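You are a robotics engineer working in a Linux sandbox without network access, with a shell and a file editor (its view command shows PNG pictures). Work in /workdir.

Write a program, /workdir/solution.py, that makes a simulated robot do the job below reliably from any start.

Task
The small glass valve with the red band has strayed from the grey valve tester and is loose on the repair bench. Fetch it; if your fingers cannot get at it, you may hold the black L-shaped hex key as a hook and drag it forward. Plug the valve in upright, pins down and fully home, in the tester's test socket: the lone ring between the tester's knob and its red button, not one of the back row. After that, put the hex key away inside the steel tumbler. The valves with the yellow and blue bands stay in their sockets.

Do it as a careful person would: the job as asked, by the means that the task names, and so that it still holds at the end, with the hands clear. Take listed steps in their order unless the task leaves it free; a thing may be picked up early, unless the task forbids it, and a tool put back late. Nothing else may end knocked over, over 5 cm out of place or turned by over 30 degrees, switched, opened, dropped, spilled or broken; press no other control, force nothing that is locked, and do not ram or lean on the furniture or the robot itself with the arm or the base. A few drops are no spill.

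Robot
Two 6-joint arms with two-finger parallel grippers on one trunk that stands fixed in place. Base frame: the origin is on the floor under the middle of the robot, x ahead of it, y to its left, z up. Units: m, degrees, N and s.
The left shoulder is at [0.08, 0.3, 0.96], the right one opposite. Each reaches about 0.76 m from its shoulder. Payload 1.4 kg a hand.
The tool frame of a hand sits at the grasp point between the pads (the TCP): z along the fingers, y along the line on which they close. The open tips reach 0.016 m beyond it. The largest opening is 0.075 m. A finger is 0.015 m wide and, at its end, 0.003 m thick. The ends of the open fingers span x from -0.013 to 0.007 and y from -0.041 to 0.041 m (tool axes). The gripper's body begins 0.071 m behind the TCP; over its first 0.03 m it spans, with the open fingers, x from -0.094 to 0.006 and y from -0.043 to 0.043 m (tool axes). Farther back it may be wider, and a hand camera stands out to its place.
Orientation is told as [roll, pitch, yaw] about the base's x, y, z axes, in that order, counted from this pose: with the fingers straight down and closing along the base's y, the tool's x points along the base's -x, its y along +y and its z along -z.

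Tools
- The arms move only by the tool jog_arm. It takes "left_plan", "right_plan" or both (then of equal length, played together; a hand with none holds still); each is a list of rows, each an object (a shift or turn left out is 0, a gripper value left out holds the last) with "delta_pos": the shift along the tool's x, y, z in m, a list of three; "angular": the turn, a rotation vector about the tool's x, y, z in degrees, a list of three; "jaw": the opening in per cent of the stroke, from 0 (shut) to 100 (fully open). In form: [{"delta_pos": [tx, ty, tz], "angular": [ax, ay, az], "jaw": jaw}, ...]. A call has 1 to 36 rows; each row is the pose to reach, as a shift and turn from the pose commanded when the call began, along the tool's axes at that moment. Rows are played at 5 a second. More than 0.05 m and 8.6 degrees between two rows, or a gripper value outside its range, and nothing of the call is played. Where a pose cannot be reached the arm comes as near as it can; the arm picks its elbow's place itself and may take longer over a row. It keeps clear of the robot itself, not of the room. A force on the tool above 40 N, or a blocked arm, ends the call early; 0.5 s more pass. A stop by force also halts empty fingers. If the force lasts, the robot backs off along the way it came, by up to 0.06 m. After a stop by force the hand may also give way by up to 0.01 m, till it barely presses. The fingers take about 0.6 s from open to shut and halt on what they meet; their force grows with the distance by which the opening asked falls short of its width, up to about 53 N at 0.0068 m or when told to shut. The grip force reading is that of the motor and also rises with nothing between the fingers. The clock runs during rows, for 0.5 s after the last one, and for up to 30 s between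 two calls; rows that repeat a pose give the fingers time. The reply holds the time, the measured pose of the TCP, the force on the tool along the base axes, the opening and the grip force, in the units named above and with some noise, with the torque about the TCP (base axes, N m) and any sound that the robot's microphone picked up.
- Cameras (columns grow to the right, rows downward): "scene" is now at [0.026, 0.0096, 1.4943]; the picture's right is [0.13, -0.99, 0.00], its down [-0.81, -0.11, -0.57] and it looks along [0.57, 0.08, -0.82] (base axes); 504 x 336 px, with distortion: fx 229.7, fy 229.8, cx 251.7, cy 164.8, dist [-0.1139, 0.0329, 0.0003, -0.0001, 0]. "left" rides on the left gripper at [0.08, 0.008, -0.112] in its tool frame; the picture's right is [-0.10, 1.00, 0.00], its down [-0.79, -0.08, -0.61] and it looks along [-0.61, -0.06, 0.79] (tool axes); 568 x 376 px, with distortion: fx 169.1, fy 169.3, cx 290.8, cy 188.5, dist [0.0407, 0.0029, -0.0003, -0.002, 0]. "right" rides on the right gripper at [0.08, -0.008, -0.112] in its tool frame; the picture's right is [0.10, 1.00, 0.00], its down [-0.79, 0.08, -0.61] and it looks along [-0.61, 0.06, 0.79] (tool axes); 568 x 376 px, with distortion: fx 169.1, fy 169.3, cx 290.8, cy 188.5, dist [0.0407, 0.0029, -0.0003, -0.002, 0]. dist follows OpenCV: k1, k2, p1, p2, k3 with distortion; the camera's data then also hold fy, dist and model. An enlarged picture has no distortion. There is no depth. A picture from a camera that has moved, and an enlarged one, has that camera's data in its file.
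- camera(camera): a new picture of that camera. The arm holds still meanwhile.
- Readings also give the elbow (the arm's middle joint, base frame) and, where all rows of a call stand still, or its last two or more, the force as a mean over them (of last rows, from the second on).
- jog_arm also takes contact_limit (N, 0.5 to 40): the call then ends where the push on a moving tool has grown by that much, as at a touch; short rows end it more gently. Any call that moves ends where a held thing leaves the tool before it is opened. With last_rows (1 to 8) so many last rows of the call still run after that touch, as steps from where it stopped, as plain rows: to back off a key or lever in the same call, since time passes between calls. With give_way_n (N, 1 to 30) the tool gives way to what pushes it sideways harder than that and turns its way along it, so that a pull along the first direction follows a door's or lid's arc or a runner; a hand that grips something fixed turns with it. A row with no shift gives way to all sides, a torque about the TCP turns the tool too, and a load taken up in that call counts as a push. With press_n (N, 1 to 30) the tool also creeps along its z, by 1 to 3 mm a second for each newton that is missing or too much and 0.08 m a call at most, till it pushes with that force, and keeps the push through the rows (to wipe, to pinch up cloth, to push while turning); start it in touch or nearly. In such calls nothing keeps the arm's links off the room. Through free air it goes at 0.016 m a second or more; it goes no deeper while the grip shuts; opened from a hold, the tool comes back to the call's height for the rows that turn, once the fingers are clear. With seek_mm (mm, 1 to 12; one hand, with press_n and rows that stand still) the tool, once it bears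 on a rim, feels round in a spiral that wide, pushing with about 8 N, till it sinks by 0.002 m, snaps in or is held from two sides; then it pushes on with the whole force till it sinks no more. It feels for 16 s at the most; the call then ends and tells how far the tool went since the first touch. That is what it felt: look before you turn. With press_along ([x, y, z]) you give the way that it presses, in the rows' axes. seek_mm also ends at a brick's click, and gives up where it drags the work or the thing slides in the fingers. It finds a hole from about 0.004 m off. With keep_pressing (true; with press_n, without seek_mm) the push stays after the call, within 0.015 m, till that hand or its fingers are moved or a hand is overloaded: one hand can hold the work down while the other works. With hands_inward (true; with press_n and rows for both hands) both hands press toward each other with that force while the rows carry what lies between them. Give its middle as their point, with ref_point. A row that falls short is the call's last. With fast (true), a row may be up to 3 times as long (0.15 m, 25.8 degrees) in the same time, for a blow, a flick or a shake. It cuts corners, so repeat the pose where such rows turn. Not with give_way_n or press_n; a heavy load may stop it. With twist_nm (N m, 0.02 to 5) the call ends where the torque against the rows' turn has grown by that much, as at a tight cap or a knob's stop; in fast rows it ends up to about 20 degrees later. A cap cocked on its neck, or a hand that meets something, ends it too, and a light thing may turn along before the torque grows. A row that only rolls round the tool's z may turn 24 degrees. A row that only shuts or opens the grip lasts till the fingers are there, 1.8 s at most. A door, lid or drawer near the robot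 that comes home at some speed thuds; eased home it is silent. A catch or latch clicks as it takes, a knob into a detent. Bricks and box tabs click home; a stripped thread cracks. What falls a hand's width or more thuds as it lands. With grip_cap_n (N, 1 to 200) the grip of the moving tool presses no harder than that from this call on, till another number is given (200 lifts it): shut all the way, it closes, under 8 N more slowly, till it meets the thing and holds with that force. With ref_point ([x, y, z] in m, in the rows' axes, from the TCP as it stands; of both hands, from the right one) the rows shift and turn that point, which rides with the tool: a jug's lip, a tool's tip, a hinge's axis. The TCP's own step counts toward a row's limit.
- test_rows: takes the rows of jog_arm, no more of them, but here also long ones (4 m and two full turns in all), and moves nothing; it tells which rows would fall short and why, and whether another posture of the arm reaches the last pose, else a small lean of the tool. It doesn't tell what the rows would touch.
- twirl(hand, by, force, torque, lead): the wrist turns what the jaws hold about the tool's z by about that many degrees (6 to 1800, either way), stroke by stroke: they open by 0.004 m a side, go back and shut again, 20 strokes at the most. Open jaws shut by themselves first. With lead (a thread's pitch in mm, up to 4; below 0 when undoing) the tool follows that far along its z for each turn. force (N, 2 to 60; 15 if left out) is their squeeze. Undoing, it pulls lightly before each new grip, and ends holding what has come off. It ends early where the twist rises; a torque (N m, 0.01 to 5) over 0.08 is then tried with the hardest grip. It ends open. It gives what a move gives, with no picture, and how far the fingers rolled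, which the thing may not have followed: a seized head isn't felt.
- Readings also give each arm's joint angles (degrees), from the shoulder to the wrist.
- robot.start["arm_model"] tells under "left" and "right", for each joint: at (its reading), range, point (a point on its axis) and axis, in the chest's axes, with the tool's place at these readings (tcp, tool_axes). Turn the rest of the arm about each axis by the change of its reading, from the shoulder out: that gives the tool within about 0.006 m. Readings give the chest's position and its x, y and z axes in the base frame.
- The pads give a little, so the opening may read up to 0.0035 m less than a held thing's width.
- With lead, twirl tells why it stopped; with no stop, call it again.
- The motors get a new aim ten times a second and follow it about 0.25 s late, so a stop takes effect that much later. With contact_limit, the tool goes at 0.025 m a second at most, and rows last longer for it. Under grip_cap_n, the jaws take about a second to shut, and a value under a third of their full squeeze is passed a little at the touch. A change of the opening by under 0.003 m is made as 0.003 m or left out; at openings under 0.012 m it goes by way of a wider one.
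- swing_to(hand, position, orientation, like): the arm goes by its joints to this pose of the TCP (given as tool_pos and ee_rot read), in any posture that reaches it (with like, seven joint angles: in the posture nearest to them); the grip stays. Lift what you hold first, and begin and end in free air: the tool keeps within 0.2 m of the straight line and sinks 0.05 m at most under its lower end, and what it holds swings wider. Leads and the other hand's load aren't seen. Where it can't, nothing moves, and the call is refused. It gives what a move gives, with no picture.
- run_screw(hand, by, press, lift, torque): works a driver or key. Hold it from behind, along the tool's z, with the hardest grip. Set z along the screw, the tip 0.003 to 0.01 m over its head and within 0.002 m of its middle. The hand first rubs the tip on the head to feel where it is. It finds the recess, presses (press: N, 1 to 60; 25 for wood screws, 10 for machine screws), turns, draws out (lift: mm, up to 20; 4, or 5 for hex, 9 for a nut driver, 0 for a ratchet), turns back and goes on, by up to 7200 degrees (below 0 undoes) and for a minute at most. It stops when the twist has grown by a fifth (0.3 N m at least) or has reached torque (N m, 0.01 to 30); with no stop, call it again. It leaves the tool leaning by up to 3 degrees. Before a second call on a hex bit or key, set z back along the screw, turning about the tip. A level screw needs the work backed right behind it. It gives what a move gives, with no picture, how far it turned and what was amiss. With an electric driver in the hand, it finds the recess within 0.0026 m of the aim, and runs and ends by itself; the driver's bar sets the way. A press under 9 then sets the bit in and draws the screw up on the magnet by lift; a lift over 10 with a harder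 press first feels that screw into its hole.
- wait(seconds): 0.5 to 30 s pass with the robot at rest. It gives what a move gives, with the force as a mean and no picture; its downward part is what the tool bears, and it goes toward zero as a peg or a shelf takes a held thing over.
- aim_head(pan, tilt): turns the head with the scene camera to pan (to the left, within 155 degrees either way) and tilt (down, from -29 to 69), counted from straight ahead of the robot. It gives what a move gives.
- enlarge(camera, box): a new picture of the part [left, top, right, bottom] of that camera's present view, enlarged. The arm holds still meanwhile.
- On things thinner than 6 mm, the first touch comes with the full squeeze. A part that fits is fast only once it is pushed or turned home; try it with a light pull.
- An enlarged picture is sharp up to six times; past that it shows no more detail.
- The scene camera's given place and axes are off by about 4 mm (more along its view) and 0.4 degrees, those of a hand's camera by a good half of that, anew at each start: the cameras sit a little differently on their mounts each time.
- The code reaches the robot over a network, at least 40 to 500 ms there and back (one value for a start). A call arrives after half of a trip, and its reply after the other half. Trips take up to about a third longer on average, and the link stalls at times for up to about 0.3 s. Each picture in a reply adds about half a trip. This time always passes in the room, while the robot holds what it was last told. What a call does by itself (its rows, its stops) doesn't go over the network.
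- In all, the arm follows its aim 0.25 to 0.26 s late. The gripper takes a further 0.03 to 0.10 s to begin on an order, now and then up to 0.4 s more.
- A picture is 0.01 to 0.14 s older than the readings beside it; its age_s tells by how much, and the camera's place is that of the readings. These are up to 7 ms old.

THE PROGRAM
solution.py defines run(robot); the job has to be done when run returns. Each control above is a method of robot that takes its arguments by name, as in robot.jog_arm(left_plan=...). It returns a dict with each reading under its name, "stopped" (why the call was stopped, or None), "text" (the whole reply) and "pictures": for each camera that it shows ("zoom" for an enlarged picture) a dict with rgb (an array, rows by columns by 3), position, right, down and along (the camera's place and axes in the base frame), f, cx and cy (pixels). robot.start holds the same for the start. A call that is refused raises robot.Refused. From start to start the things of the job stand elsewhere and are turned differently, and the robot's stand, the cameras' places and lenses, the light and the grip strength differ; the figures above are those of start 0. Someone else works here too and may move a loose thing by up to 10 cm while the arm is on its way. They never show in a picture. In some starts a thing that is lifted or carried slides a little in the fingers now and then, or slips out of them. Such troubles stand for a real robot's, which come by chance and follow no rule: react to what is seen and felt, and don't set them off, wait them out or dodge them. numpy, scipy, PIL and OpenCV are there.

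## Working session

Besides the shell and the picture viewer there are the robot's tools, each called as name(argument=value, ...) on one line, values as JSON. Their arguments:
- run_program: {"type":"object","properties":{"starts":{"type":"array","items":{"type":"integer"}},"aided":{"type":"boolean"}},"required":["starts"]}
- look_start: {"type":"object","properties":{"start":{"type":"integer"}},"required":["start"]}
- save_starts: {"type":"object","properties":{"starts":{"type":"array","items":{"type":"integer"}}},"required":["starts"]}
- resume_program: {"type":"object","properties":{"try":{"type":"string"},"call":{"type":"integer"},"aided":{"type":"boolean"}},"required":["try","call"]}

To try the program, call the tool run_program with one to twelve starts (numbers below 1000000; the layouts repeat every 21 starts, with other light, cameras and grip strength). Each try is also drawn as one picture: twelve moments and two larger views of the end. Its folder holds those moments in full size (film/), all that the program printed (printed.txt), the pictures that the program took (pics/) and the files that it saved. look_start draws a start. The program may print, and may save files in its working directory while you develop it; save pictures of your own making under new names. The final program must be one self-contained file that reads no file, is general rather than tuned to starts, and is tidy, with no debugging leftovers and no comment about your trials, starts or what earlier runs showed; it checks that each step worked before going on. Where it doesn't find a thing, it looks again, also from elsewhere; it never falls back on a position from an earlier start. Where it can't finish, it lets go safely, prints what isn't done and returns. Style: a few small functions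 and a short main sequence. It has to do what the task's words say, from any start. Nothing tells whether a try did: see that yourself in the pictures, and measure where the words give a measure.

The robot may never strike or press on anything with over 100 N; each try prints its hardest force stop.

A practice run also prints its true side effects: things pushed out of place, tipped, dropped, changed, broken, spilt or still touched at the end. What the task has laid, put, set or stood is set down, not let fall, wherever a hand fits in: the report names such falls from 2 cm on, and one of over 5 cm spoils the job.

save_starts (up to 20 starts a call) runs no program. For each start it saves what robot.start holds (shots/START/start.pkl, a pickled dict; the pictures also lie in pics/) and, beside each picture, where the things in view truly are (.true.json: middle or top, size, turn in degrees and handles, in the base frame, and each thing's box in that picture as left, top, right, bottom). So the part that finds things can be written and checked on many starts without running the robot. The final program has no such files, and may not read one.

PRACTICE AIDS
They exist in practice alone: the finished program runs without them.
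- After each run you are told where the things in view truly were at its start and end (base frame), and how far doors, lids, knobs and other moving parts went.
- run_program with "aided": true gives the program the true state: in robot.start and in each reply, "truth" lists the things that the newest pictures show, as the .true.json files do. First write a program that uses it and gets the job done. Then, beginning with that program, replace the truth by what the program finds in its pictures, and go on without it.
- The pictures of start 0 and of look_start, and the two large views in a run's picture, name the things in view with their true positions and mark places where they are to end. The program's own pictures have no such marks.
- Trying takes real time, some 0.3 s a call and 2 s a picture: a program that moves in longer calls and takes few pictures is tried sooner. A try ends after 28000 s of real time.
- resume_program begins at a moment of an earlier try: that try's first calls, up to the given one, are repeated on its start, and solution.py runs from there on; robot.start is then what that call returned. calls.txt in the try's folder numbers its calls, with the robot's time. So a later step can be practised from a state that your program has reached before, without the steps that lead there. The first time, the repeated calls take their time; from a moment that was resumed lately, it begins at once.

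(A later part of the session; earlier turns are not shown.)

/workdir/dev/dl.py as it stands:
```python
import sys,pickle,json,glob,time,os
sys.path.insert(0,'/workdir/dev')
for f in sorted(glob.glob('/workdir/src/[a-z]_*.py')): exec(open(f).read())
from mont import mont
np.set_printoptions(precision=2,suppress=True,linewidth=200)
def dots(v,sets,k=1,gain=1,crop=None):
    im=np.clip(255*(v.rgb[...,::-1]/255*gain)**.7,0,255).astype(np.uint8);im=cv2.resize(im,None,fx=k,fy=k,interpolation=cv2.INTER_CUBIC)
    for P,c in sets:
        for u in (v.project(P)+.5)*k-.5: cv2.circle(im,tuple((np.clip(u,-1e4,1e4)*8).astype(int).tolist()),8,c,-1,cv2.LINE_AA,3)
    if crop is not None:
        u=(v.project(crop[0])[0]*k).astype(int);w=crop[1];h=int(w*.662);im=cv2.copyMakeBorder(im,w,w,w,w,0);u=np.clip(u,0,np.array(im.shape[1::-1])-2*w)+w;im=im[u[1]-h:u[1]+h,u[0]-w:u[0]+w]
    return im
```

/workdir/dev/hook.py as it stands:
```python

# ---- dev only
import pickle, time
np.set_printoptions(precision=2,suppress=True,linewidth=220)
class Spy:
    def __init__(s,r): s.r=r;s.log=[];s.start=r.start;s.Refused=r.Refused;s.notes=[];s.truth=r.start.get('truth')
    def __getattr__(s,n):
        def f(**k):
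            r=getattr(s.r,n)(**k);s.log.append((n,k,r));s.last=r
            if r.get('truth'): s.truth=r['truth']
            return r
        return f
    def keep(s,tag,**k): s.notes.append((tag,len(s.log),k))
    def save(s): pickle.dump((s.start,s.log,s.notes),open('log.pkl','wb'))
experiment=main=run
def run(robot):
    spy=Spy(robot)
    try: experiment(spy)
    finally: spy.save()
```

run_program(starts=[130,149,184,116,123,141,132,160], aided=true)

```text
start 130: the program ran to its end; ended at 263 s after 139 calls; force stops 0; side effects: none; picture: runs/048_start130/film.png
truly, at the start (base frame, m): banded valve middle [0.269, 0.792, 0.853], turned 45.0 degrees; hex key middle [0.141, 0.653, 0.822], turned 123.0 degrees; steel tumbler middle [0.553, 0.294, 0.864], turned 57.0 degrees; shorts test button middle [0.499, 0.45, 0.894], slid to -0.0 (shut 0.0, open 0.003); emission test button middle [0.46, 0.489, 0.894], slid to -0.0 (shut 0.0, open 0.003); pickup winder crank middle [0.649, 0.196, 0.895], turned to 0.0 degrees (shut 0.0, open 360.0); string drawer middle [0.45, 0.521, 0.716], slid to 0.0 (shut 0.0, open 0.3); emission meter needle middle [0.531, 0.563, 0.894], turned to -0.0 degrees (shut 0.0, open 80.0)
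truly, at the end (base frame, m): banded valve middle [0.4, 0.556, 0.918], turned 14.0 degrees; valve tester test socket middle [0.4, 0.556, 0.892], turned -45.0 degrees; hex key middle [0.56, 0.292, 0.87], turned 149.0 degrees; steel tumbler middle [0.553, 0.294, 0.864], turned 57.0 degrees; heater voltage knob middle [0.333, 0.623, 0.899], turned to 0.0 degrees (shut 0.0, open 120.0)
truly, parts that move: shorts test button slides from 0 (shut) to 3 (open) mm: -0 at the start, -0 to -0 on the way, -0 at the end; emission test button slides from 0 (shut) to 3 (open) mm: -0 at the start, -0 to -0 on the way, -0 at the end; pickup winder crank turns from 0 (shut) to 360 (open) degrees: 0 at the start, 0 to 0 on the way, 0 at the end; string drawer slides from 0 (shut) to 300 (open) mm: 0 at the start, 0 to 0 on the way, 0 at the end; emission meter needle turns from 0 (shut) to 80 (open) degrees: -0 at the start, -0 to -0 on the way, -0 at the end; crimping lever turns from -50 (shut) to 3 (open) degrees: -50 at the start, -50 to -50 on the way, -50 at the end; dummy load switch turns from -7 (shut) to 7 (open) degrees: -7 at the start, -7 to -7 on the way, -7 at the end; heater voltage knob turns from 0 (shut) to 120 (open) degrees: 0 at the start, 0 to 0 on the way, 0 at the end

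start 149: the program ran to its end; ended at 275 s after 169 calls; force stops 0; side effects: none; picture: runs/048_start149/film.png
truly, at the start (base frame, m): banded valve middle [0.304, 0.686, 0.853], turned 45.0 degrees; valve tester test socket middle [0.436, 0.45, 0.892], turned -45.0 degrees; hex key middle [0.209, 0.53, 0.822], turned -71.0 degrees; steel tumbler middle [0.598, 0.222, 0.865], turned -75.0 degrees; small parts drawer middle [0.132, 0.768, 0.716], slid to 0.0 (shut 0.0, open 0.3); soldering iron middle [0.213, 0.892, 0.863], turned -45.0 degrees; solder reel middle [0.28, 0.803, 0.834], turned 45.0 degrees; soldering iron stand middle [0.195, 0.874, 0.846], turned -45.0 degrees; iron cord middle [0.032, 0.912, 0.826]; heater voltage knob middle [0.368, 0.517, 0.899], turned to 0.0 degrees (shut 0.0, open 120.0); banded valve middle [0.467, 0.581, 0.918], turned -45.0 degrees; extractor power switch middle [0.441, 0.787, 0.861], turned to -7.0 degrees (shut -7.0, open 7.0); fume extractor middle [0.436, 0.846, 0.917], turned -45.0 degrees; extractor fan middle [0.441, 0.851, 0.935], turned to -0.0 degrees (shut 0.0, open 360.0); banded valve middle [0.503, 0.545, 0.918], turned -45.0 degrees
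truly, at the end (base frame, m): banded valve middle [0.436, 0.45, 0.918], turned 3.0 degrees; hex key middle [0.612, 0.216, 0.87], turned 161.0 degrees; steel tumbler middle [0.599, 0.224, 0.865], turned -75.0 degrees; soldering iron middle [0.213, 0.892, 0.863], turned -45.0 degrees; iron cord middle [0.032, 0.912, 0.826]; soldering iron stand middle [0.195, 0.874, 0.846], turned -45.0 degrees; small parts drawer middle [0.132, 0.768, 0.716], slid to 0.0 (shut 0.0, open 0.3); solder reel middle [0.28, 0.803, 0.834], turned 45.0 degrees; heater voltage knob middle [0.368, 0.517, 0.899], turned to 0.0 degrees (shut 0.0, open 120.0)
truly, parts that move: small parts drawer slides from 0 (shut) to 300 (open) mm: 0 at the start, 0 to 0 on the way, 0 at the end; heater voltage knob turns from 0 (shut) to 120 (open) degrees: 0 at the start, 0 to 0 on the way, 0 at the end; extractor power switch turns from -7 (shut) to 7 (open) degrees: -7 at the start, -7 to -7 on the way, -7 at the end; extractor fan turns from 0 (shut) to 360 (open) degrees: -0 at the start, -0 to -0 on the way, -0 at the end; emission test button slides from 0 (shut) to 3 (open) mm: -0 at the start, -0 to -0 on the way, -0 at the end; shorts test button slides from 0 (shut) to 3 (open) mm: -0 at the start, -0 to -0 on the way, -0 at the end; valve tester power switch turns from -7 (shut) to 7 (open) degrees: -7 at the start, -7 to -7 on the way, -7 at the end; string drawer slides from 0 (shut) to 300 (open) mm: 0 at the start, 0 to 0 on the way, 0 at the end
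A try went wrong: the left arm stopped: stopped in row 5 (left hand): the held thing left the tool; the commanded pose is now the measured one.

start 184: the program ran to its end; ended at 248 s after 138 calls; force stops 0; side effects: none; picture: runs/048_start184/film.png
truly, at the start (base frame, m): banded valve middle [0.7, 0.22, 0.853], turned 0.0 degrees; valve tester test socket middle [0.626, -0.04, 0.892], turned -90.0 degrees; hex key middle [0.549, 0.299, 0.822], turned -119.0 degrees; steel tumbler middle [0.53, -0.089, 0.864], turned 135.0 degrees; pickup winder crank middle [0.548, -0.47, 0.895], turned to 0.0 degrees (shut 0.0, open 360.0); valve tester power switch middle [0.626, -0.24, 0.896], turned to -7.0 degrees (shut -7.0, open 7.0); shorts test button middle [0.621, -0.185, 0.894], slid to -0.0 (shut 0.0, open 0.003); turns counter reset button middle [0.608, -0.44, 0.944], slid to -0.0 (shut 0.0, open 0.003); emission test button middle [0.621, -0.13, 0.894], slid to -0.0 (shut 0.0, open 0.003); small parts drawer middle [0.636, 0.4, 0.716], slid to 0.0 (shut 0.0, open 0.3); heater voltage knob middle [0.626, 0.055, 0.899], turned to 0.0 degrees (shut 0.0, open 120.0); pickup bobbin middle [0.716, -0.44, 0.895], turned to 0.0 degrees (shut 0.0, open 360.0); string drawer middle [0.636, -0.1, 0.716], slid to 0.0 (shut 0.0, open 0.3); soldering iron middle [0.781, 0.43, 0.863], turned -90.0 degrees; solder reel middle [0.766, 0.32, 0.834], turned 0.0 degrees; soldering iron stand middle [0.756, 0.43, 0.846], turned -90.0 degrees
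truly, at the end (base frame, m): banded valve middle [0.626, -0.04, 0.918], turned -13.0 degrees; valve tester test socket middle [0.626, -0.04, 0.892], turned -90.0 degrees; hex key middle [0.538, -0.096, 0.869], turned 133.0 degrees; steel tumbler middle [0.53, -0.089, 0.864], turned 135.0 degrees; pickup winder crank middle [0.548, -0.47, 0.895], turned to 0.0 degrees (shut 0.0, open 360.0); crimping lever middle [0.599, -0.65, 1.007], turned to -50.0 degrees (shut -50.0, open 3.0); turns counter reset button middle [0.608, -0.44, 0.944], slid to -0.0 (shut 0.0, open 0.003); waxing sponge middle [0.536, -0.77, 0.836]
truly, parts that move: pickup winder crank turns from 0 (shut) to 360 (open) degrees: 0 at the start, 0 to 0 on the way, 0 at the end; valve tester power switch turns from -7 (shut) to 7 (open) degrees: -7 at the start, -7 to -7 on the way, -7 at the end; shorts test button slides from 0 (shut) to 3 (open) mm: -0 at the start, -0 to -0 on the way, -0 at the end; turns counter reset button slides from 0 (shut) to 3 (open) mm: -0 at the start, -0 to -0 on the way, -0 at the end; emission test button slides from 0 (shut) to 3 (open) mm: -0 at the start, -0 to -0 on the way, -0 at the end; small parts drawer slides from 0 (shut) to 300 (open) mm: 0 at the start, 0 to 0 on the way, 0 at the end; heater voltage knob turns from 0 (shut) to 120 (open) degrees: 0 at the start, 0 to 0 on the way, 0 at the end; pickup bobbin turns from 0 (shut) to 360 (open) degrees: 0 at the start, 0 to 0 on the way, 0 at the end

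start 116: the program ran to its end; ended at 389 s after 170 calls; force stops 0; side effects: none; picture: runs/048_start116/film.png
truly, at the start (base frame, m): banded valve middle [0.7, 0.12, 0.853], turned 0.0 degrees; valve tester test socket middle [0.626, -0.14, 0.892], turned -90.0 degrees; hex key middle [0.502, 0.075, 0.822], turned 68.0 degrees; steel tumbler middle [0.527, -0.252, 0.864], turned 139.0 degrees; small parts drawer middle [0.636, 0.3, 0.716], slid to 0.0 (shut 0.0, open 0.3); string drawer middle [0.636, -0.2, 0.716], slid to 0.0 (shut 0.0, open 0.3); pickup winder crank middle [0.548, -0.57, 0.895], turned to 0.0 degrees (shut 0.0, open 360.0); iron cord middle [0.667, 0.472, 0.826]; turns counter reset button middle [0.608, -0.54, 0.944], slid to -0.0 (shut 0.0, open 0.003); heater voltage knob middle [0.626, -0.045, 0.899], turned to 0.0 degrees (shut 0.0, open 120.0); soldering iron middle [0.781, 0.33, 0.863], turned -90.0 degrees; soldering iron stand middle [0.756, 0.33, 0.846], turned -90.0 degrees; solder reel middle [0.766, 0.22, 0.834], turned 0.0 degrees; banded valve middle [0.741, -0.12, 0.918], turned -90.0 degrees; banded valve middle [0.741, -0.07, 0.918], turned -90.0 degrees
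truly, at the end (base frame, m): banded valve middle [0.627, -0.139, 0.919], turned -21.0 degrees; valve tester test socket middle [0.626, -0.14, 0.892], turned -90.0 degrees; hex key middle [0.538, -0.25, 0.869], turned -170.0 degrees; steel tumbler middle [0.527, -0.252, 0.864], turned 139.0 degrees; pickup winder crank middle [0.548, -0.57, 0.895], turned to 0.0 degrees (shut 0.0, open 360.0)
truly, parts that move: small parts drawer slides from 0 (shut) to 300 (open) mm: 0 at the start, 0 to 0 on the way, 0 at the end; string drawer slides from 0 (shut) to 300 (open) mm: 0 at the start, 0 to 0 on the way, 0 at the end; pickup winder crank turns from 0 (shut) to 360 (open) degrees: 0 at the start, 0 to 0 on the way, 0 at the end; turns counter reset button slides from 0 (shut) to 3 (open) mm: -0 at the start, -0 to -0 on the way, -0 at the end; heater voltage knob turns from 0 (shut) to 120 (open) degrees: 0 at the start, 0 to 0 on the way, 0 at the end; supply voltage knob turns from 0 (shut) to 210 (open) degrees: 0 at the start, 0 to 0 on the way, 0 at the end; extractor power switch turns from -7 (shut) to 7 (open) degrees: -7 at the start, -7 to -7 on the way, -7 at the end; extractor fan turns from 0 (shut) to 360 (open) degrees: -0 at the start, -0 to -0 on the way, -0 at the end
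A try went wrong: the left hand has no room there with the valve.

start 123: the program ran to its end; ended at 304 s after 160 calls; force stops 0; side effects: none; picture: runs/048_start123/film.png
truly, at the start (base frame, m): banded valve middle [0.7, 0.32, 0.853], turned 0.0 degrees; valve tester test socket middle [0.626, 0.06, 0.892], turned -90.0 degrees; hex key middle [0.574, 0.285, 0.822], turned -85.0 degrees; steel tumbler middle [0.532, -0.184, 0.864], turned 77.0 degrees; heater voltage knob middle [0.626, 0.155, 0.899], turned to 0.0 degrees (shut 0.0, open 120.0); valve tester power switch middle [0.626, -0.14, 0.896], turned to -7.0 degrees (shut -7.0, open 7.0); shorts test button middle [0.621, -0.085, 0.894], slid to -0.0 (shut 0.0, open 0.003); pickup bobbin middle [0.716, -0.34, 0.895], turned to 0.0 degrees (shut 0.0, open 360.0); crimping lever middle [0.599, -0.55, 1.007], turned to -50.0 degrees (shut -50.0, open 3.0); emission test button middle [0.621, -0.03, 0.894], slid to -0.0 (shut 0.0, open 0.003); small parts drawer middle [0.636, 0.5, 0.716], slid to 0.0 (shut 0.0, open 0.3); banded valve middle [0.741, 0.13, 0.918], turned -90.0 degrees; waxing sponge middle [0.536, -0.67, 0.836]; banded valve middle [0.741, 0.08, 0.918], turned -90.0 degrees; soldering iron middle [0.781, 0.53, 0.863], turned -90.0 degrees; string drawer middle [0.636, 0.0, 0.716], slid to 0.0 (shut 0.0, open 0.3)
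truly, at the end (base frame, m): banded valve middle [0.626, 0.06, 0.918], turned -51.0 degrees; valve tester test socket middle [0.626, 0.06, 0.892], turned -90.0 degrees; hex key middle [0.541, -0.189, 0.869], turned 132.0 degrees; steel tumbler middle [0.532, -0.184, 0.864], turned 77.0 degrees; crimping lever middle [0.599, -0.55, 1.007], turned to -50.0 degrees (shut -50.0, open 3.0); waxing sponge middle [0.536, -0.67, 0.836]; pickup winder crank middle [0.548, -0.37, 0.895], turned to 0.0 degrees (shut 0.0, open 360.0)
truly, parts that move: heater voltage knob turns from 0 (shut) to 120 (open) degrees: 0 at the start, 0 to 0 on the way, 0 at the end; valve tester power switch turns from -7 (shut) to 7 (open) degrees: -7 at the start, -7 to -7 on the way, -7 at the end; shorts test button slides from 0 (shut) to 3 (open) mm: -0 at the start, -0 to -0 on the way, -0 at the end; pickup bobbin turns from 0 (shut) to 360 (open) degrees: 0 at the start, 0 to 0 on the way, 0 at the end; crimping lever turns from -50 (shut) to 3 (open) degrees: -50 at the start, -50 to -50 on the way, -50 at the end; emission test button slides from 0 (shut) to 3 (open) mm: -0 at the start, -0 to -0 on the way, -0 at the end; small parts drawer slides from 0 (shut) to 300 (open) mm: 0 at the start, 0 to 0 on the way, 0 at the end; string drawer slides from 0 (shut) to 300 (open) mm: 0 at the start, 0 to 0 on the way, 0 at the end
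A try went wrong: the left arm does not reach.
A try went wrong: the left arm stopped: stopped in row 5 (left hand): the held thing left the tool; the commanded pose is now the measured one.

start 141: the program ran to its end; ended at 309 s after 168 calls; force stops 0; side effects: none; picture: runs/048_start141/film.png
truly, at the start (base frame, m): banded valve middle [0.7, 0.27, 0.853], turned 0.0 degrees; valve tester test socket middle [0.626, 0.01, 0.892], turned -90.0 degrees; hex key middle [0.516, 0.218, 0.822], turned 146.0 degrees; steel tumbler middle [0.53, -0.086, 0.864], turned -95.0 degrees; pickup winder crank middle [0.548, -0.42, 0.895], turned to 0.0 degrees (shut 0.0, open 360.0); turns counter reset button middle [0.608, -0.39, 0.944], slid to -0.0 (shut 0.0, open 0.003); valve tester power switch middle [0.626, -0.19, 0.896], turned to -7.0 degrees (shut -7.0, open 7.0); shorts test button middle [0.621, -0.135, 0.894], slid to -0.0 (shut 0.0, open 0.003); heater voltage knob middle [0.626, 0.105, 0.899], turned to 0.0 degrees (shut 0.0, open 120.0); emission test button middle [0.621, -0.08, 0.894], slid to -0.0 (shut 0.0, open 0.003); small parts drawer middle [0.636, 0.45, 0.716], slid to 0.0 (shut 0.0, open 0.3); solder reel middle [0.766, 0.37, 0.834], turned 0.0 degrees; crimping lever middle [0.599, -0.6, 1.007], turned to -50.0 degrees (shut -50.0, open 3.0); string drawer middle [0.636, -0.05, 0.716], slid to 0.0 (shut 0.0, open 0.3); soldering iron middle [0.781, 0.48, 0.863], turned -90.0 degrees; soldering iron stand middle [0.756, 0.48, 0.846], turned -90.0 degrees
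truly, at the end (base frame, m): banded valve middle [0.626, 0.01, 0.918], turned -24.0 degrees; valve tester test socket middle [0.626, 0.01, 0.892], turned -90.0 degrees; hex key middle [0.538, -0.094, 0.871], turned 132.0 degrees; steel tumbler middle [0.53, -0.086, 0.864], turned -95.0 degrees; crimping lever middle [0.599, -0.6, 1.007], turned to -50.0 degrees (shut -50.0, open 3.0); pickup winder crank middle [0.548, -0.42, 0.895], turned to 0.0 degrees (shut 0.0, open 360.0); turns counter reset button middle [0.608, -0.39, 0.944], slid to -0.0 (shut 0.0, open 0.003); waxing sponge middle [0.536, -0.72, 0.836]
truly, parts that move: pickup winder crank turns from 0 (shut) to 360 (open) degrees: 0 at the start, 0 to 0 on the way, 0 at the end; turns counter reset button slides from 0 (shut) to 3 (open) mm: -0 at the start, -0 to -0 on the way, -0 at the end; valve tester power switch turns from -7 (shut) to 7 (open) degrees: -7 at the start, -7 to -7 on the way, -7 at the end; shorts test button slides from 0 (shut) to 3 (open) mm: -0 at the start, -0 to -0 on the way, -0 at the end; heater voltage knob turns from 0 (shut) to 120 (open) degrees: 0 at the start, 0 to 0 on the way, 0 at the end; emission test button slides from 0 (shut) to 3 (open) mm: -0 at the start, -0 to -0 on the way, -0 at the end; small parts drawer slides from 0 (shut) to 300 (open) mm: 0 at the start, 0 to 0 on the way, 0 at the end; crimping lever turns from -50 (shut) to 3 (open) degrees: -50 at the start, -50 to -50 on the way, -50 at the end
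A try went wrong: the key is not in the fingers.

start 132: the program ran to its end; ended at 183 s after 115 calls; force stops 0; side effects: none; picture: runs/048_start132/film.png
truly, at the start (base frame, m): banded valve middle [0.304, 0.757, 0.853], turned 45.0 degrees; valve tester test socket middle [0.436, 0.52, 0.892], turned -45.0 degrees; hex key middle [0.176, 0.658, 0.822], turned -25.0 degrees; steel tumbler middle [0.45, 0.346, 0.864], turned -103.0 degrees; small parts drawer middle [0.132, 0.839, 0.716], slid to 0.0 (shut 0.0, open 0.3); heater voltage knob middle [0.368, 0.588, 0.899], turned to 0.0 degrees (shut 0.0, open 120.0); solder reel middle [0.28, 0.874, 0.834], turned 45.0 degrees; soldering iron middle [0.213, 0.962, 0.863], turned -45.0 degrees; soldering iron stand middle [0.195, 0.945, 0.846], turned -45.0 degrees; iron cord middle [0.032, 0.982, 0.826]; banded valve middle [0.467, 0.651, 0.918], turned -45.0 degrees; extractor power switch middle [0.441, 0.858, 0.861], turned to -7.0 degrees (shut -7.0, open 7.0); banded valve middle [0.503, 0.616, 0.918], turned -45.0 degrees; emission test button middle [0.496, 0.453, 0.894], slid to -0.0 (shut 0.0, open 0.003)
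truly, at the end (base frame, m): banded valve middle [0.436, 0.52, 0.918], turned 7.0 degrees; valve tester test socket middle [0.436, 0.52, 0.892], turned -45.0 degrees; hex key middle [0.462, 0.344, 0.869], turned 168.0 degrees; steel tumbler middle [0.45, 0.345, 0.864], turned -103.0 degrees
truly, parts that move: small parts drawer slides from 0 (shut) to 300 (open) mm: 0 at the start, 0 to 0 on the way, 0 at the end; heater voltage knob turns from 0 (shut) to 120 (open) degrees: 0 at the start, 0 to 0 on the way, 0 at the end; extractor power switch turns from -7 (shut) to 7 (open) degrees: -7 at the start, -7 to -7 on the way, -7 at the end; emission test button slides from 0 (shut) to 3 (open) mm: -0 at the start, -0 to -0 on the way, -0 at the end; extractor fan turns from 0 (shut) to 360 (open) degrees: -0 at the start, -0 to -0 on the way, -0 at the end; shorts test button slides from 0 (shut) to 3 (open) mm: -0 at the start, -0 to -0 on the way, -0 at the end; valve tester power switch turns from -7 (shut) to 7 (open) degrees: -7 at the start, -7 to -7 on the way, -7 at the end; string drawer slides from 0 (shut) to 300 (open) mm: 0 at the start, 0 to 0 on the way, 0 at the end

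start 160: the program ran to its end; ended at 259 s after 128 calls; force stops 0; side effects: none; picture: runs/048_start160/film.png
truly, at the start (base frame, m): banded valve middle [0.7, 0.22, 0.853], turned 0.0 degrees; valve tester test socket middle [0.626, -0.04, 0.892], turned -90.0 degrees; hex key middle [0.519, 0.067, 0.822], turned -64.0 degrees; steel tumbler middle [0.514, -0.151, 0.864], turned 69.0 degrees; pickup winder crank middle [0.548, -0.47, 0.895], turned to 0.0 degrees (shut 0.0, open 360.0); valve tester power switch middle [0.626, -0.24, 0.896], turned to -7.0 degrees (shut -7.0, open 7.0); shorts test button middle [0.621, -0.185, 0.894], slid to -0.0 (shut 0.0, open 0.003); turns counter reset button middle [0.608, -0.44, 0.944], slid to -0.0 (shut 0.0, open 0.003); emission test button middle [0.621, -0.13, 0.894], slid to -0.0 (shut 0.0, open 0.003); small parts drawer middle [0.636, 0.4, 0.716], slid to 0.0 (shut 0.0, open 0.3); heater voltage knob middle [0.626, 0.055, 0.899], turned to 0.0 degrees (shut 0.0, open 120.0); string drawer middle [0.636, -0.1, 0.716], slid to 0.0 (shut 0.0, open 0.3); soldering iron middle [0.781, 0.43, 0.863], turned -90.0 degrees; solder reel middle [0.766, 0.32, 0.834], turned 0.0 degrees; soldering iron stand middle [0.756, 0.43, 0.846], turned -90.0 degrees; iron cord middle [0.667, 0.572, 0.826]
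truly, at the end (base frame, m): banded valve middle [0.627, -0.04, 0.918], turned -17.0 degrees; valve tester test socket middle [0.626, -0.04, 0.892], turned -90.0 degrees; hex key middle [0.521, -0.158, 0.869], turned 134.0 degrees; steel tumbler middle [0.514, -0.151, 0.864], turned 69.0 degrees; pickup winder crank middle [0.548, -0.47, 0.895], turned to 0.0 degrees (shut 0.0, open 360.0); crimping lever middle [0.599, -0.65, 1.007], turned to -50.0 degrees (shut -50.0, open 3.0); turns counter reset button middle [0.608, -0.44, 0.944], slid to -0.0 (shut 0.0, open 0.003); waxing sponge middle [0.536, -0.77, 0.836]
truly, parts that move: pickup winder crank turns from 0 (shut) to 360 (open) degrees: 0 at the start, 0 to 0 on the way, 0 at the end; valve tester power switch turns from -7 (shut) to 7 (open) degrees: -7 at the start, -7 to -7 on the way, -7 at the end; shorts test button slides from 0 (shut) to 3 (open) mm: -0 at the start, -0 to -0 on the way, -0 at the end; turns counter reset button slides from 0 (shut) to 3 (open) mm: -0 at the start, -0 to -0 on the way, -0 at the end; emission test button slides from 0 (shut) to 3 (open) mm: -0 at the start, -0 to -0 on the way, -0 at the end; small parts drawer slides from 0 (shut) to 300 (open) mm: 0 at the start, 0 to 0 on the way, 0 at the end; heater voltage knob turns from 0 (shut) to 120 (open) degrees: 0 at the start, 0 to 0 on the way, 0 at the end; string drawer slides from 0 (shut) to 300 (open) mm: 0 at the start, 0 to 0 on the way, 0 at the end
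```

```bash
cd /workdir; cat dev/build.sh; ls runs | tail -12; wc -l src/*
```

```text
#!/bin/bash
# build.sh [experiment.py]: concatenates src/ (plus dev hook and experiment) into solution.py
cd /workdir
if [ -n "$1" ]; then cat src/[a-z]_*.py dev/hook.py "$1" > solution.py; else cat src/[a-z]_*.py > solution.py; fi
python3 -m py_compile solution.py
044_start205
045_start205
046_start205
047_start205
048_start116
048_start123
048_start130
048_start132
048_start141
048_start149
048_start160
048_start184
  118 src/a_geom.py
  230 src/b_view.py
  232 src/c_arm.py
  316 src/d_find.py
  194 src/e_plan.py
   80 src/f_things.py
  336 src/g_job.py
 1506 total
```

```bash
cd /workdir; timeout 500 python3 dev/rp.py 048_start116 2>&1 | grep -v -E "^[0-9]+ (key|tum|body|cal) " | cut -c1-220 | head -80
```

```text
== 048_start116 170 calls
13 plan valve left hold 15 [-35.  45.]
25 plan valve left hold 19 None
29 confirm valve None
40 grip 18.6 [ 75.1 261.5 -37. ]
41   moved valve [ 74 263 -18] yaw2 tilt1
41 grip 18.6 [ 75.6 260.9 -15.9]
A try went wrong: the left hand has no room there with the valve.
41 grip 18.6 [ 75.6 260.9 -15.9]
42   moved valve [-33 130  70] yaw-10 tilt4
43   moved valve [-34 131  53] yaw-10 tilt2
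44   moved valve [-34 131  43] yaw-10 tilt1
45   moved valve [-34 130  33] yaw-10 tilt0
46 touch [ 2.  -0.8 -1.9] tips 109.0
52 band 0.62 [-31.2 128.9  33. ] [0. 0. 1.] [-32 129  33] yaw-10 tilt0
52 plan valve right hold 10 None
66 plan valve right hold 10 None
70 confirm valve [-31.2 128.9  33. ]
75 grip 20.0 [-31.4 129.3  33. ]
76   moved valve [-33 130  48] yaw-10 tilt1
76 grip 20.0 [-32.3 128.3  48.9]
77   moved valve [-2 -1 65] yaw-22 tilt1
78   moved valve [-2  0 58] yaw-22 tilt1
79   moved valve [-2 -1 45] yaw-21 tilt0
79 grip 20.0 [-1.  -0.9 45.2]
83 measured [-2.7 -1.  45.3] [-2.4 -0.7] exp [-1.  -0.9 45.2] [-2 -1 45] yaw-21 tilt0
84   moved valve [ 2  0 54] yaw-21 tilt2
85   moved valve [ 1  0 46] yaw-21 tilt3
85 grip 20.0 [-0.1 -0.3 46.3]
89 measured [-0.3 -0.7 46.2] [-0.1 -0.6] exp [-0.1 -0.3 46.3] [ 1  0 46] yaw-21 tilt3
91   moved valve [ 2  1 36] yaw-22 tilt3
92 touch [-0.1  0.  -0.5] tips 104.1
93 push 14 [ 0.3  0.3 -2.5]
94 !  snap
94 push 20 [ 0.3 -1.3 -6. ]
95 push 20 [ 0.3 -0.1 -5.5]
102 measured [ 0.5  0.6 28.7] [-0.8  0.8] exp [-0. -0. 28.] [ 1  1 29] yaw-21 tilt3
110 plan key right hold 124 [-101.3    1.9]
115 confirm key [-126.1  215.7  -67.5]
120 touch [0.7 1.  2. ] tips 2.0
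121   moved key [-128  217  -67] yaw69 tilt1
121 grip 4.3 [-128.8  216.7  -67.4]
122   moved key [-130  215  -49] yaw69 tilt1
122 grip 4.3 [-130.   215.   -46.1]
123   moved key [-112   53  -34] yaw-59 tilt4
124   moved key [-108   55  -52] yaw-60 tilt3
125   moved key [-110   51  -59] yaw-60 tilt2
126   moved key [-111   50  -67] yaw-60 tilt1
127 touch [-0.9  0.4 -0.5] tips 0.7
133 plan key right hold 16 None
138 confirm key [-114.6   51.7  -67.5]
143 touch [-1.6 -0.6 -3. ] tips -3.2
144 grip 4.3 [-115.1   51.4  -67.6]
145   moved key [-114   48  -46] yaw-60 tilt2
145 grip 4.3 [-116.1   51.8  -44.6]
146   moved key [-108   52   10] yaw-28 tilt90
149   moved key [-107   53   24] yaw12 tilt92
152   moved key [-107   53   37] yaw17 tilt93
155   moved key [-106   53   50] yaw19 tilt95
156   moved key [ -96 -111   89] yaw6 tilt102
157   moved key [ -97 -111   84] yaw7 tilt101
157 grip 4.3 [ -95.2 -110.6   84. ]
161   moved key [-104 -113   -9] yaw-165 tilt89
163 grip 4.3 [-101.5 -111.7   -9.1]
164   moved key [ -88 -110  -21] yaw-170 tilt71
```

```bash
cd /workdir; ls runs/048_start116; cat runs/048_start116/printed.txt | head; timeout 500 python3 dev/rp.py 048_start123 2>&1 | grep -v -E "^[0-9]+ (key|tum|body|cal) " | cut -c1-200 | head -60
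```

```text
calls.txt
film
film.png
log.pkl
pics
printed.txt
solution.py
A try went wrong: the left hand has no room there with the valve.
== 048_start123 160 calls
13 plan valve left hold 10 None
25 plan valve left hold 10 None
29 confirm valve [ 76.2 260.6 -37. ]
35 grip 19.8 [ 76.2 259.9 -37. ]
36   moved valve [ 72 261 -23] yaw0 tilt1
36 grip 19.8 [ 74.  259.6 -21.4]
37   moved valve [-4  6 68] yaw-24 tilt6
38   moved valve [-3  6 57] yaw-24 tilt5
39   moved valve [-2  4 51] yaw-24 tilt5
39 grip 19.5 [-0.1 -0.  50. ]
43 measured [-1.   3.9 50.7] [-3.7  1.7] exp [-0.1 -0.  50. ] [-2  4 51] yaw-24 tilt5
45 grip 19.5 [-0.1 -0.5 50.2]
49 measured [-1.6 -1.  49.7] [-2.7  1.1] exp [-0.1 -0.5 50.2] [-3 -1 50] yaw-24 tilt3
A try went wrong: the left arm does not reach.
49 grip 19.5 [-1.6 -1.  49.7]
50   moved valve [-37 131  68] yaw-41 tilt3
51   moved valve [-36 131  48] yaw-42 tilt2
52   moved valve [-35 130  42] yaw-42 tilt1
53   moved valve [-35 130  33] yaw-42 tilt0
54 touch [ 0.9 -0.1 -1.8] tips 96.6
60 band 0.72 [-33.  128.8  33. ] [0. 0. 1.] [-34 129  33] yaw-42 tilt0
60 plan valve left hold 14 None
64 confirm valve [-33.  128.8  33. ]
69 grip 18.9 [-33. 129.  33.]
70   moved valve [-34 129  56] yaw-42 tilt2
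70 grip 18.9 [-32.7 128.8  56.7]
71   moved valve [ 0  2 62] yaw-53 tilt1
72   moved valve [ 0  2 56] yaw-53 tilt1
73   moved valve [-2  1 44] yaw-53 tilt0
73 grip 18.9 [-1.4  0.2 44.8]
77 measured [-1.1  0.7 44. ] [ 0.2 -0.1] exp [-1.4  0.2 44.8] [-2  1 44] yaw-53 tilt0
80   moved valve [ 0  0 37] yaw-52 tilt0
81 touch [-0.2 -0.  -1.1] tips 103.7
82   moved valve [ 0  0 32] yaw-52 tilt0
82 push 14 [-0.  -1.1 -3.7]
83   moved valve [ 0  0 28] yaw-51 tilt0
83 !  snap
83 push 20 [ 0.  -0.2 -7.8]
84 push 20 [ 0.3 -0.1 -7.8]
91 measured [ 0.4 -0.2 28.1] [-0.2  0.3] exp [ 0. -0. 28.] [ 0  0 28] yaw-51 tilt0
99 plan key left hold 16 None
103 confirm key [-54.4 226.5 -67.5]
108 touch [-0.1 -0.  -0.3] tips -0.3
109 grip 4.3 [-54.5 226.6 -67.6]
110 ! stopped in row 5 (left hand): the held thing left  None
A try went wrong: the left arm stopped: stopped in row 5 (left hand): the held thing left the tool; the commanded pose is now the measured one.
121 plan key left hold 16 None
125 confirm key [-57.6 225.2 -67.5]
130 touch [ 0.2  0.  -0. ] tips -0.1
131 grip 4.3 [-59.  225.1 -67.6]
132   moved key [-59 225 -44] yaw-85 tilt2
132 grip 4.3 [-60.3 225.4 -42.8]
133   moved key [-106  202    5] yaw-22 tilt90
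136   moved key [-104  202   23] yaw-5 tilt92
139   moved key [-105  202   36] yaw-5 tilt94
142   moved key [-104  202   52] yaw-5 tilt96
143   moved key [ -88 -247  135] yaw-142 tilt90
144   moved key [ -86 -249  124] yaw-176 tilt89
144 grip 4.3 [ -87.8 -251.6  125.7]
```

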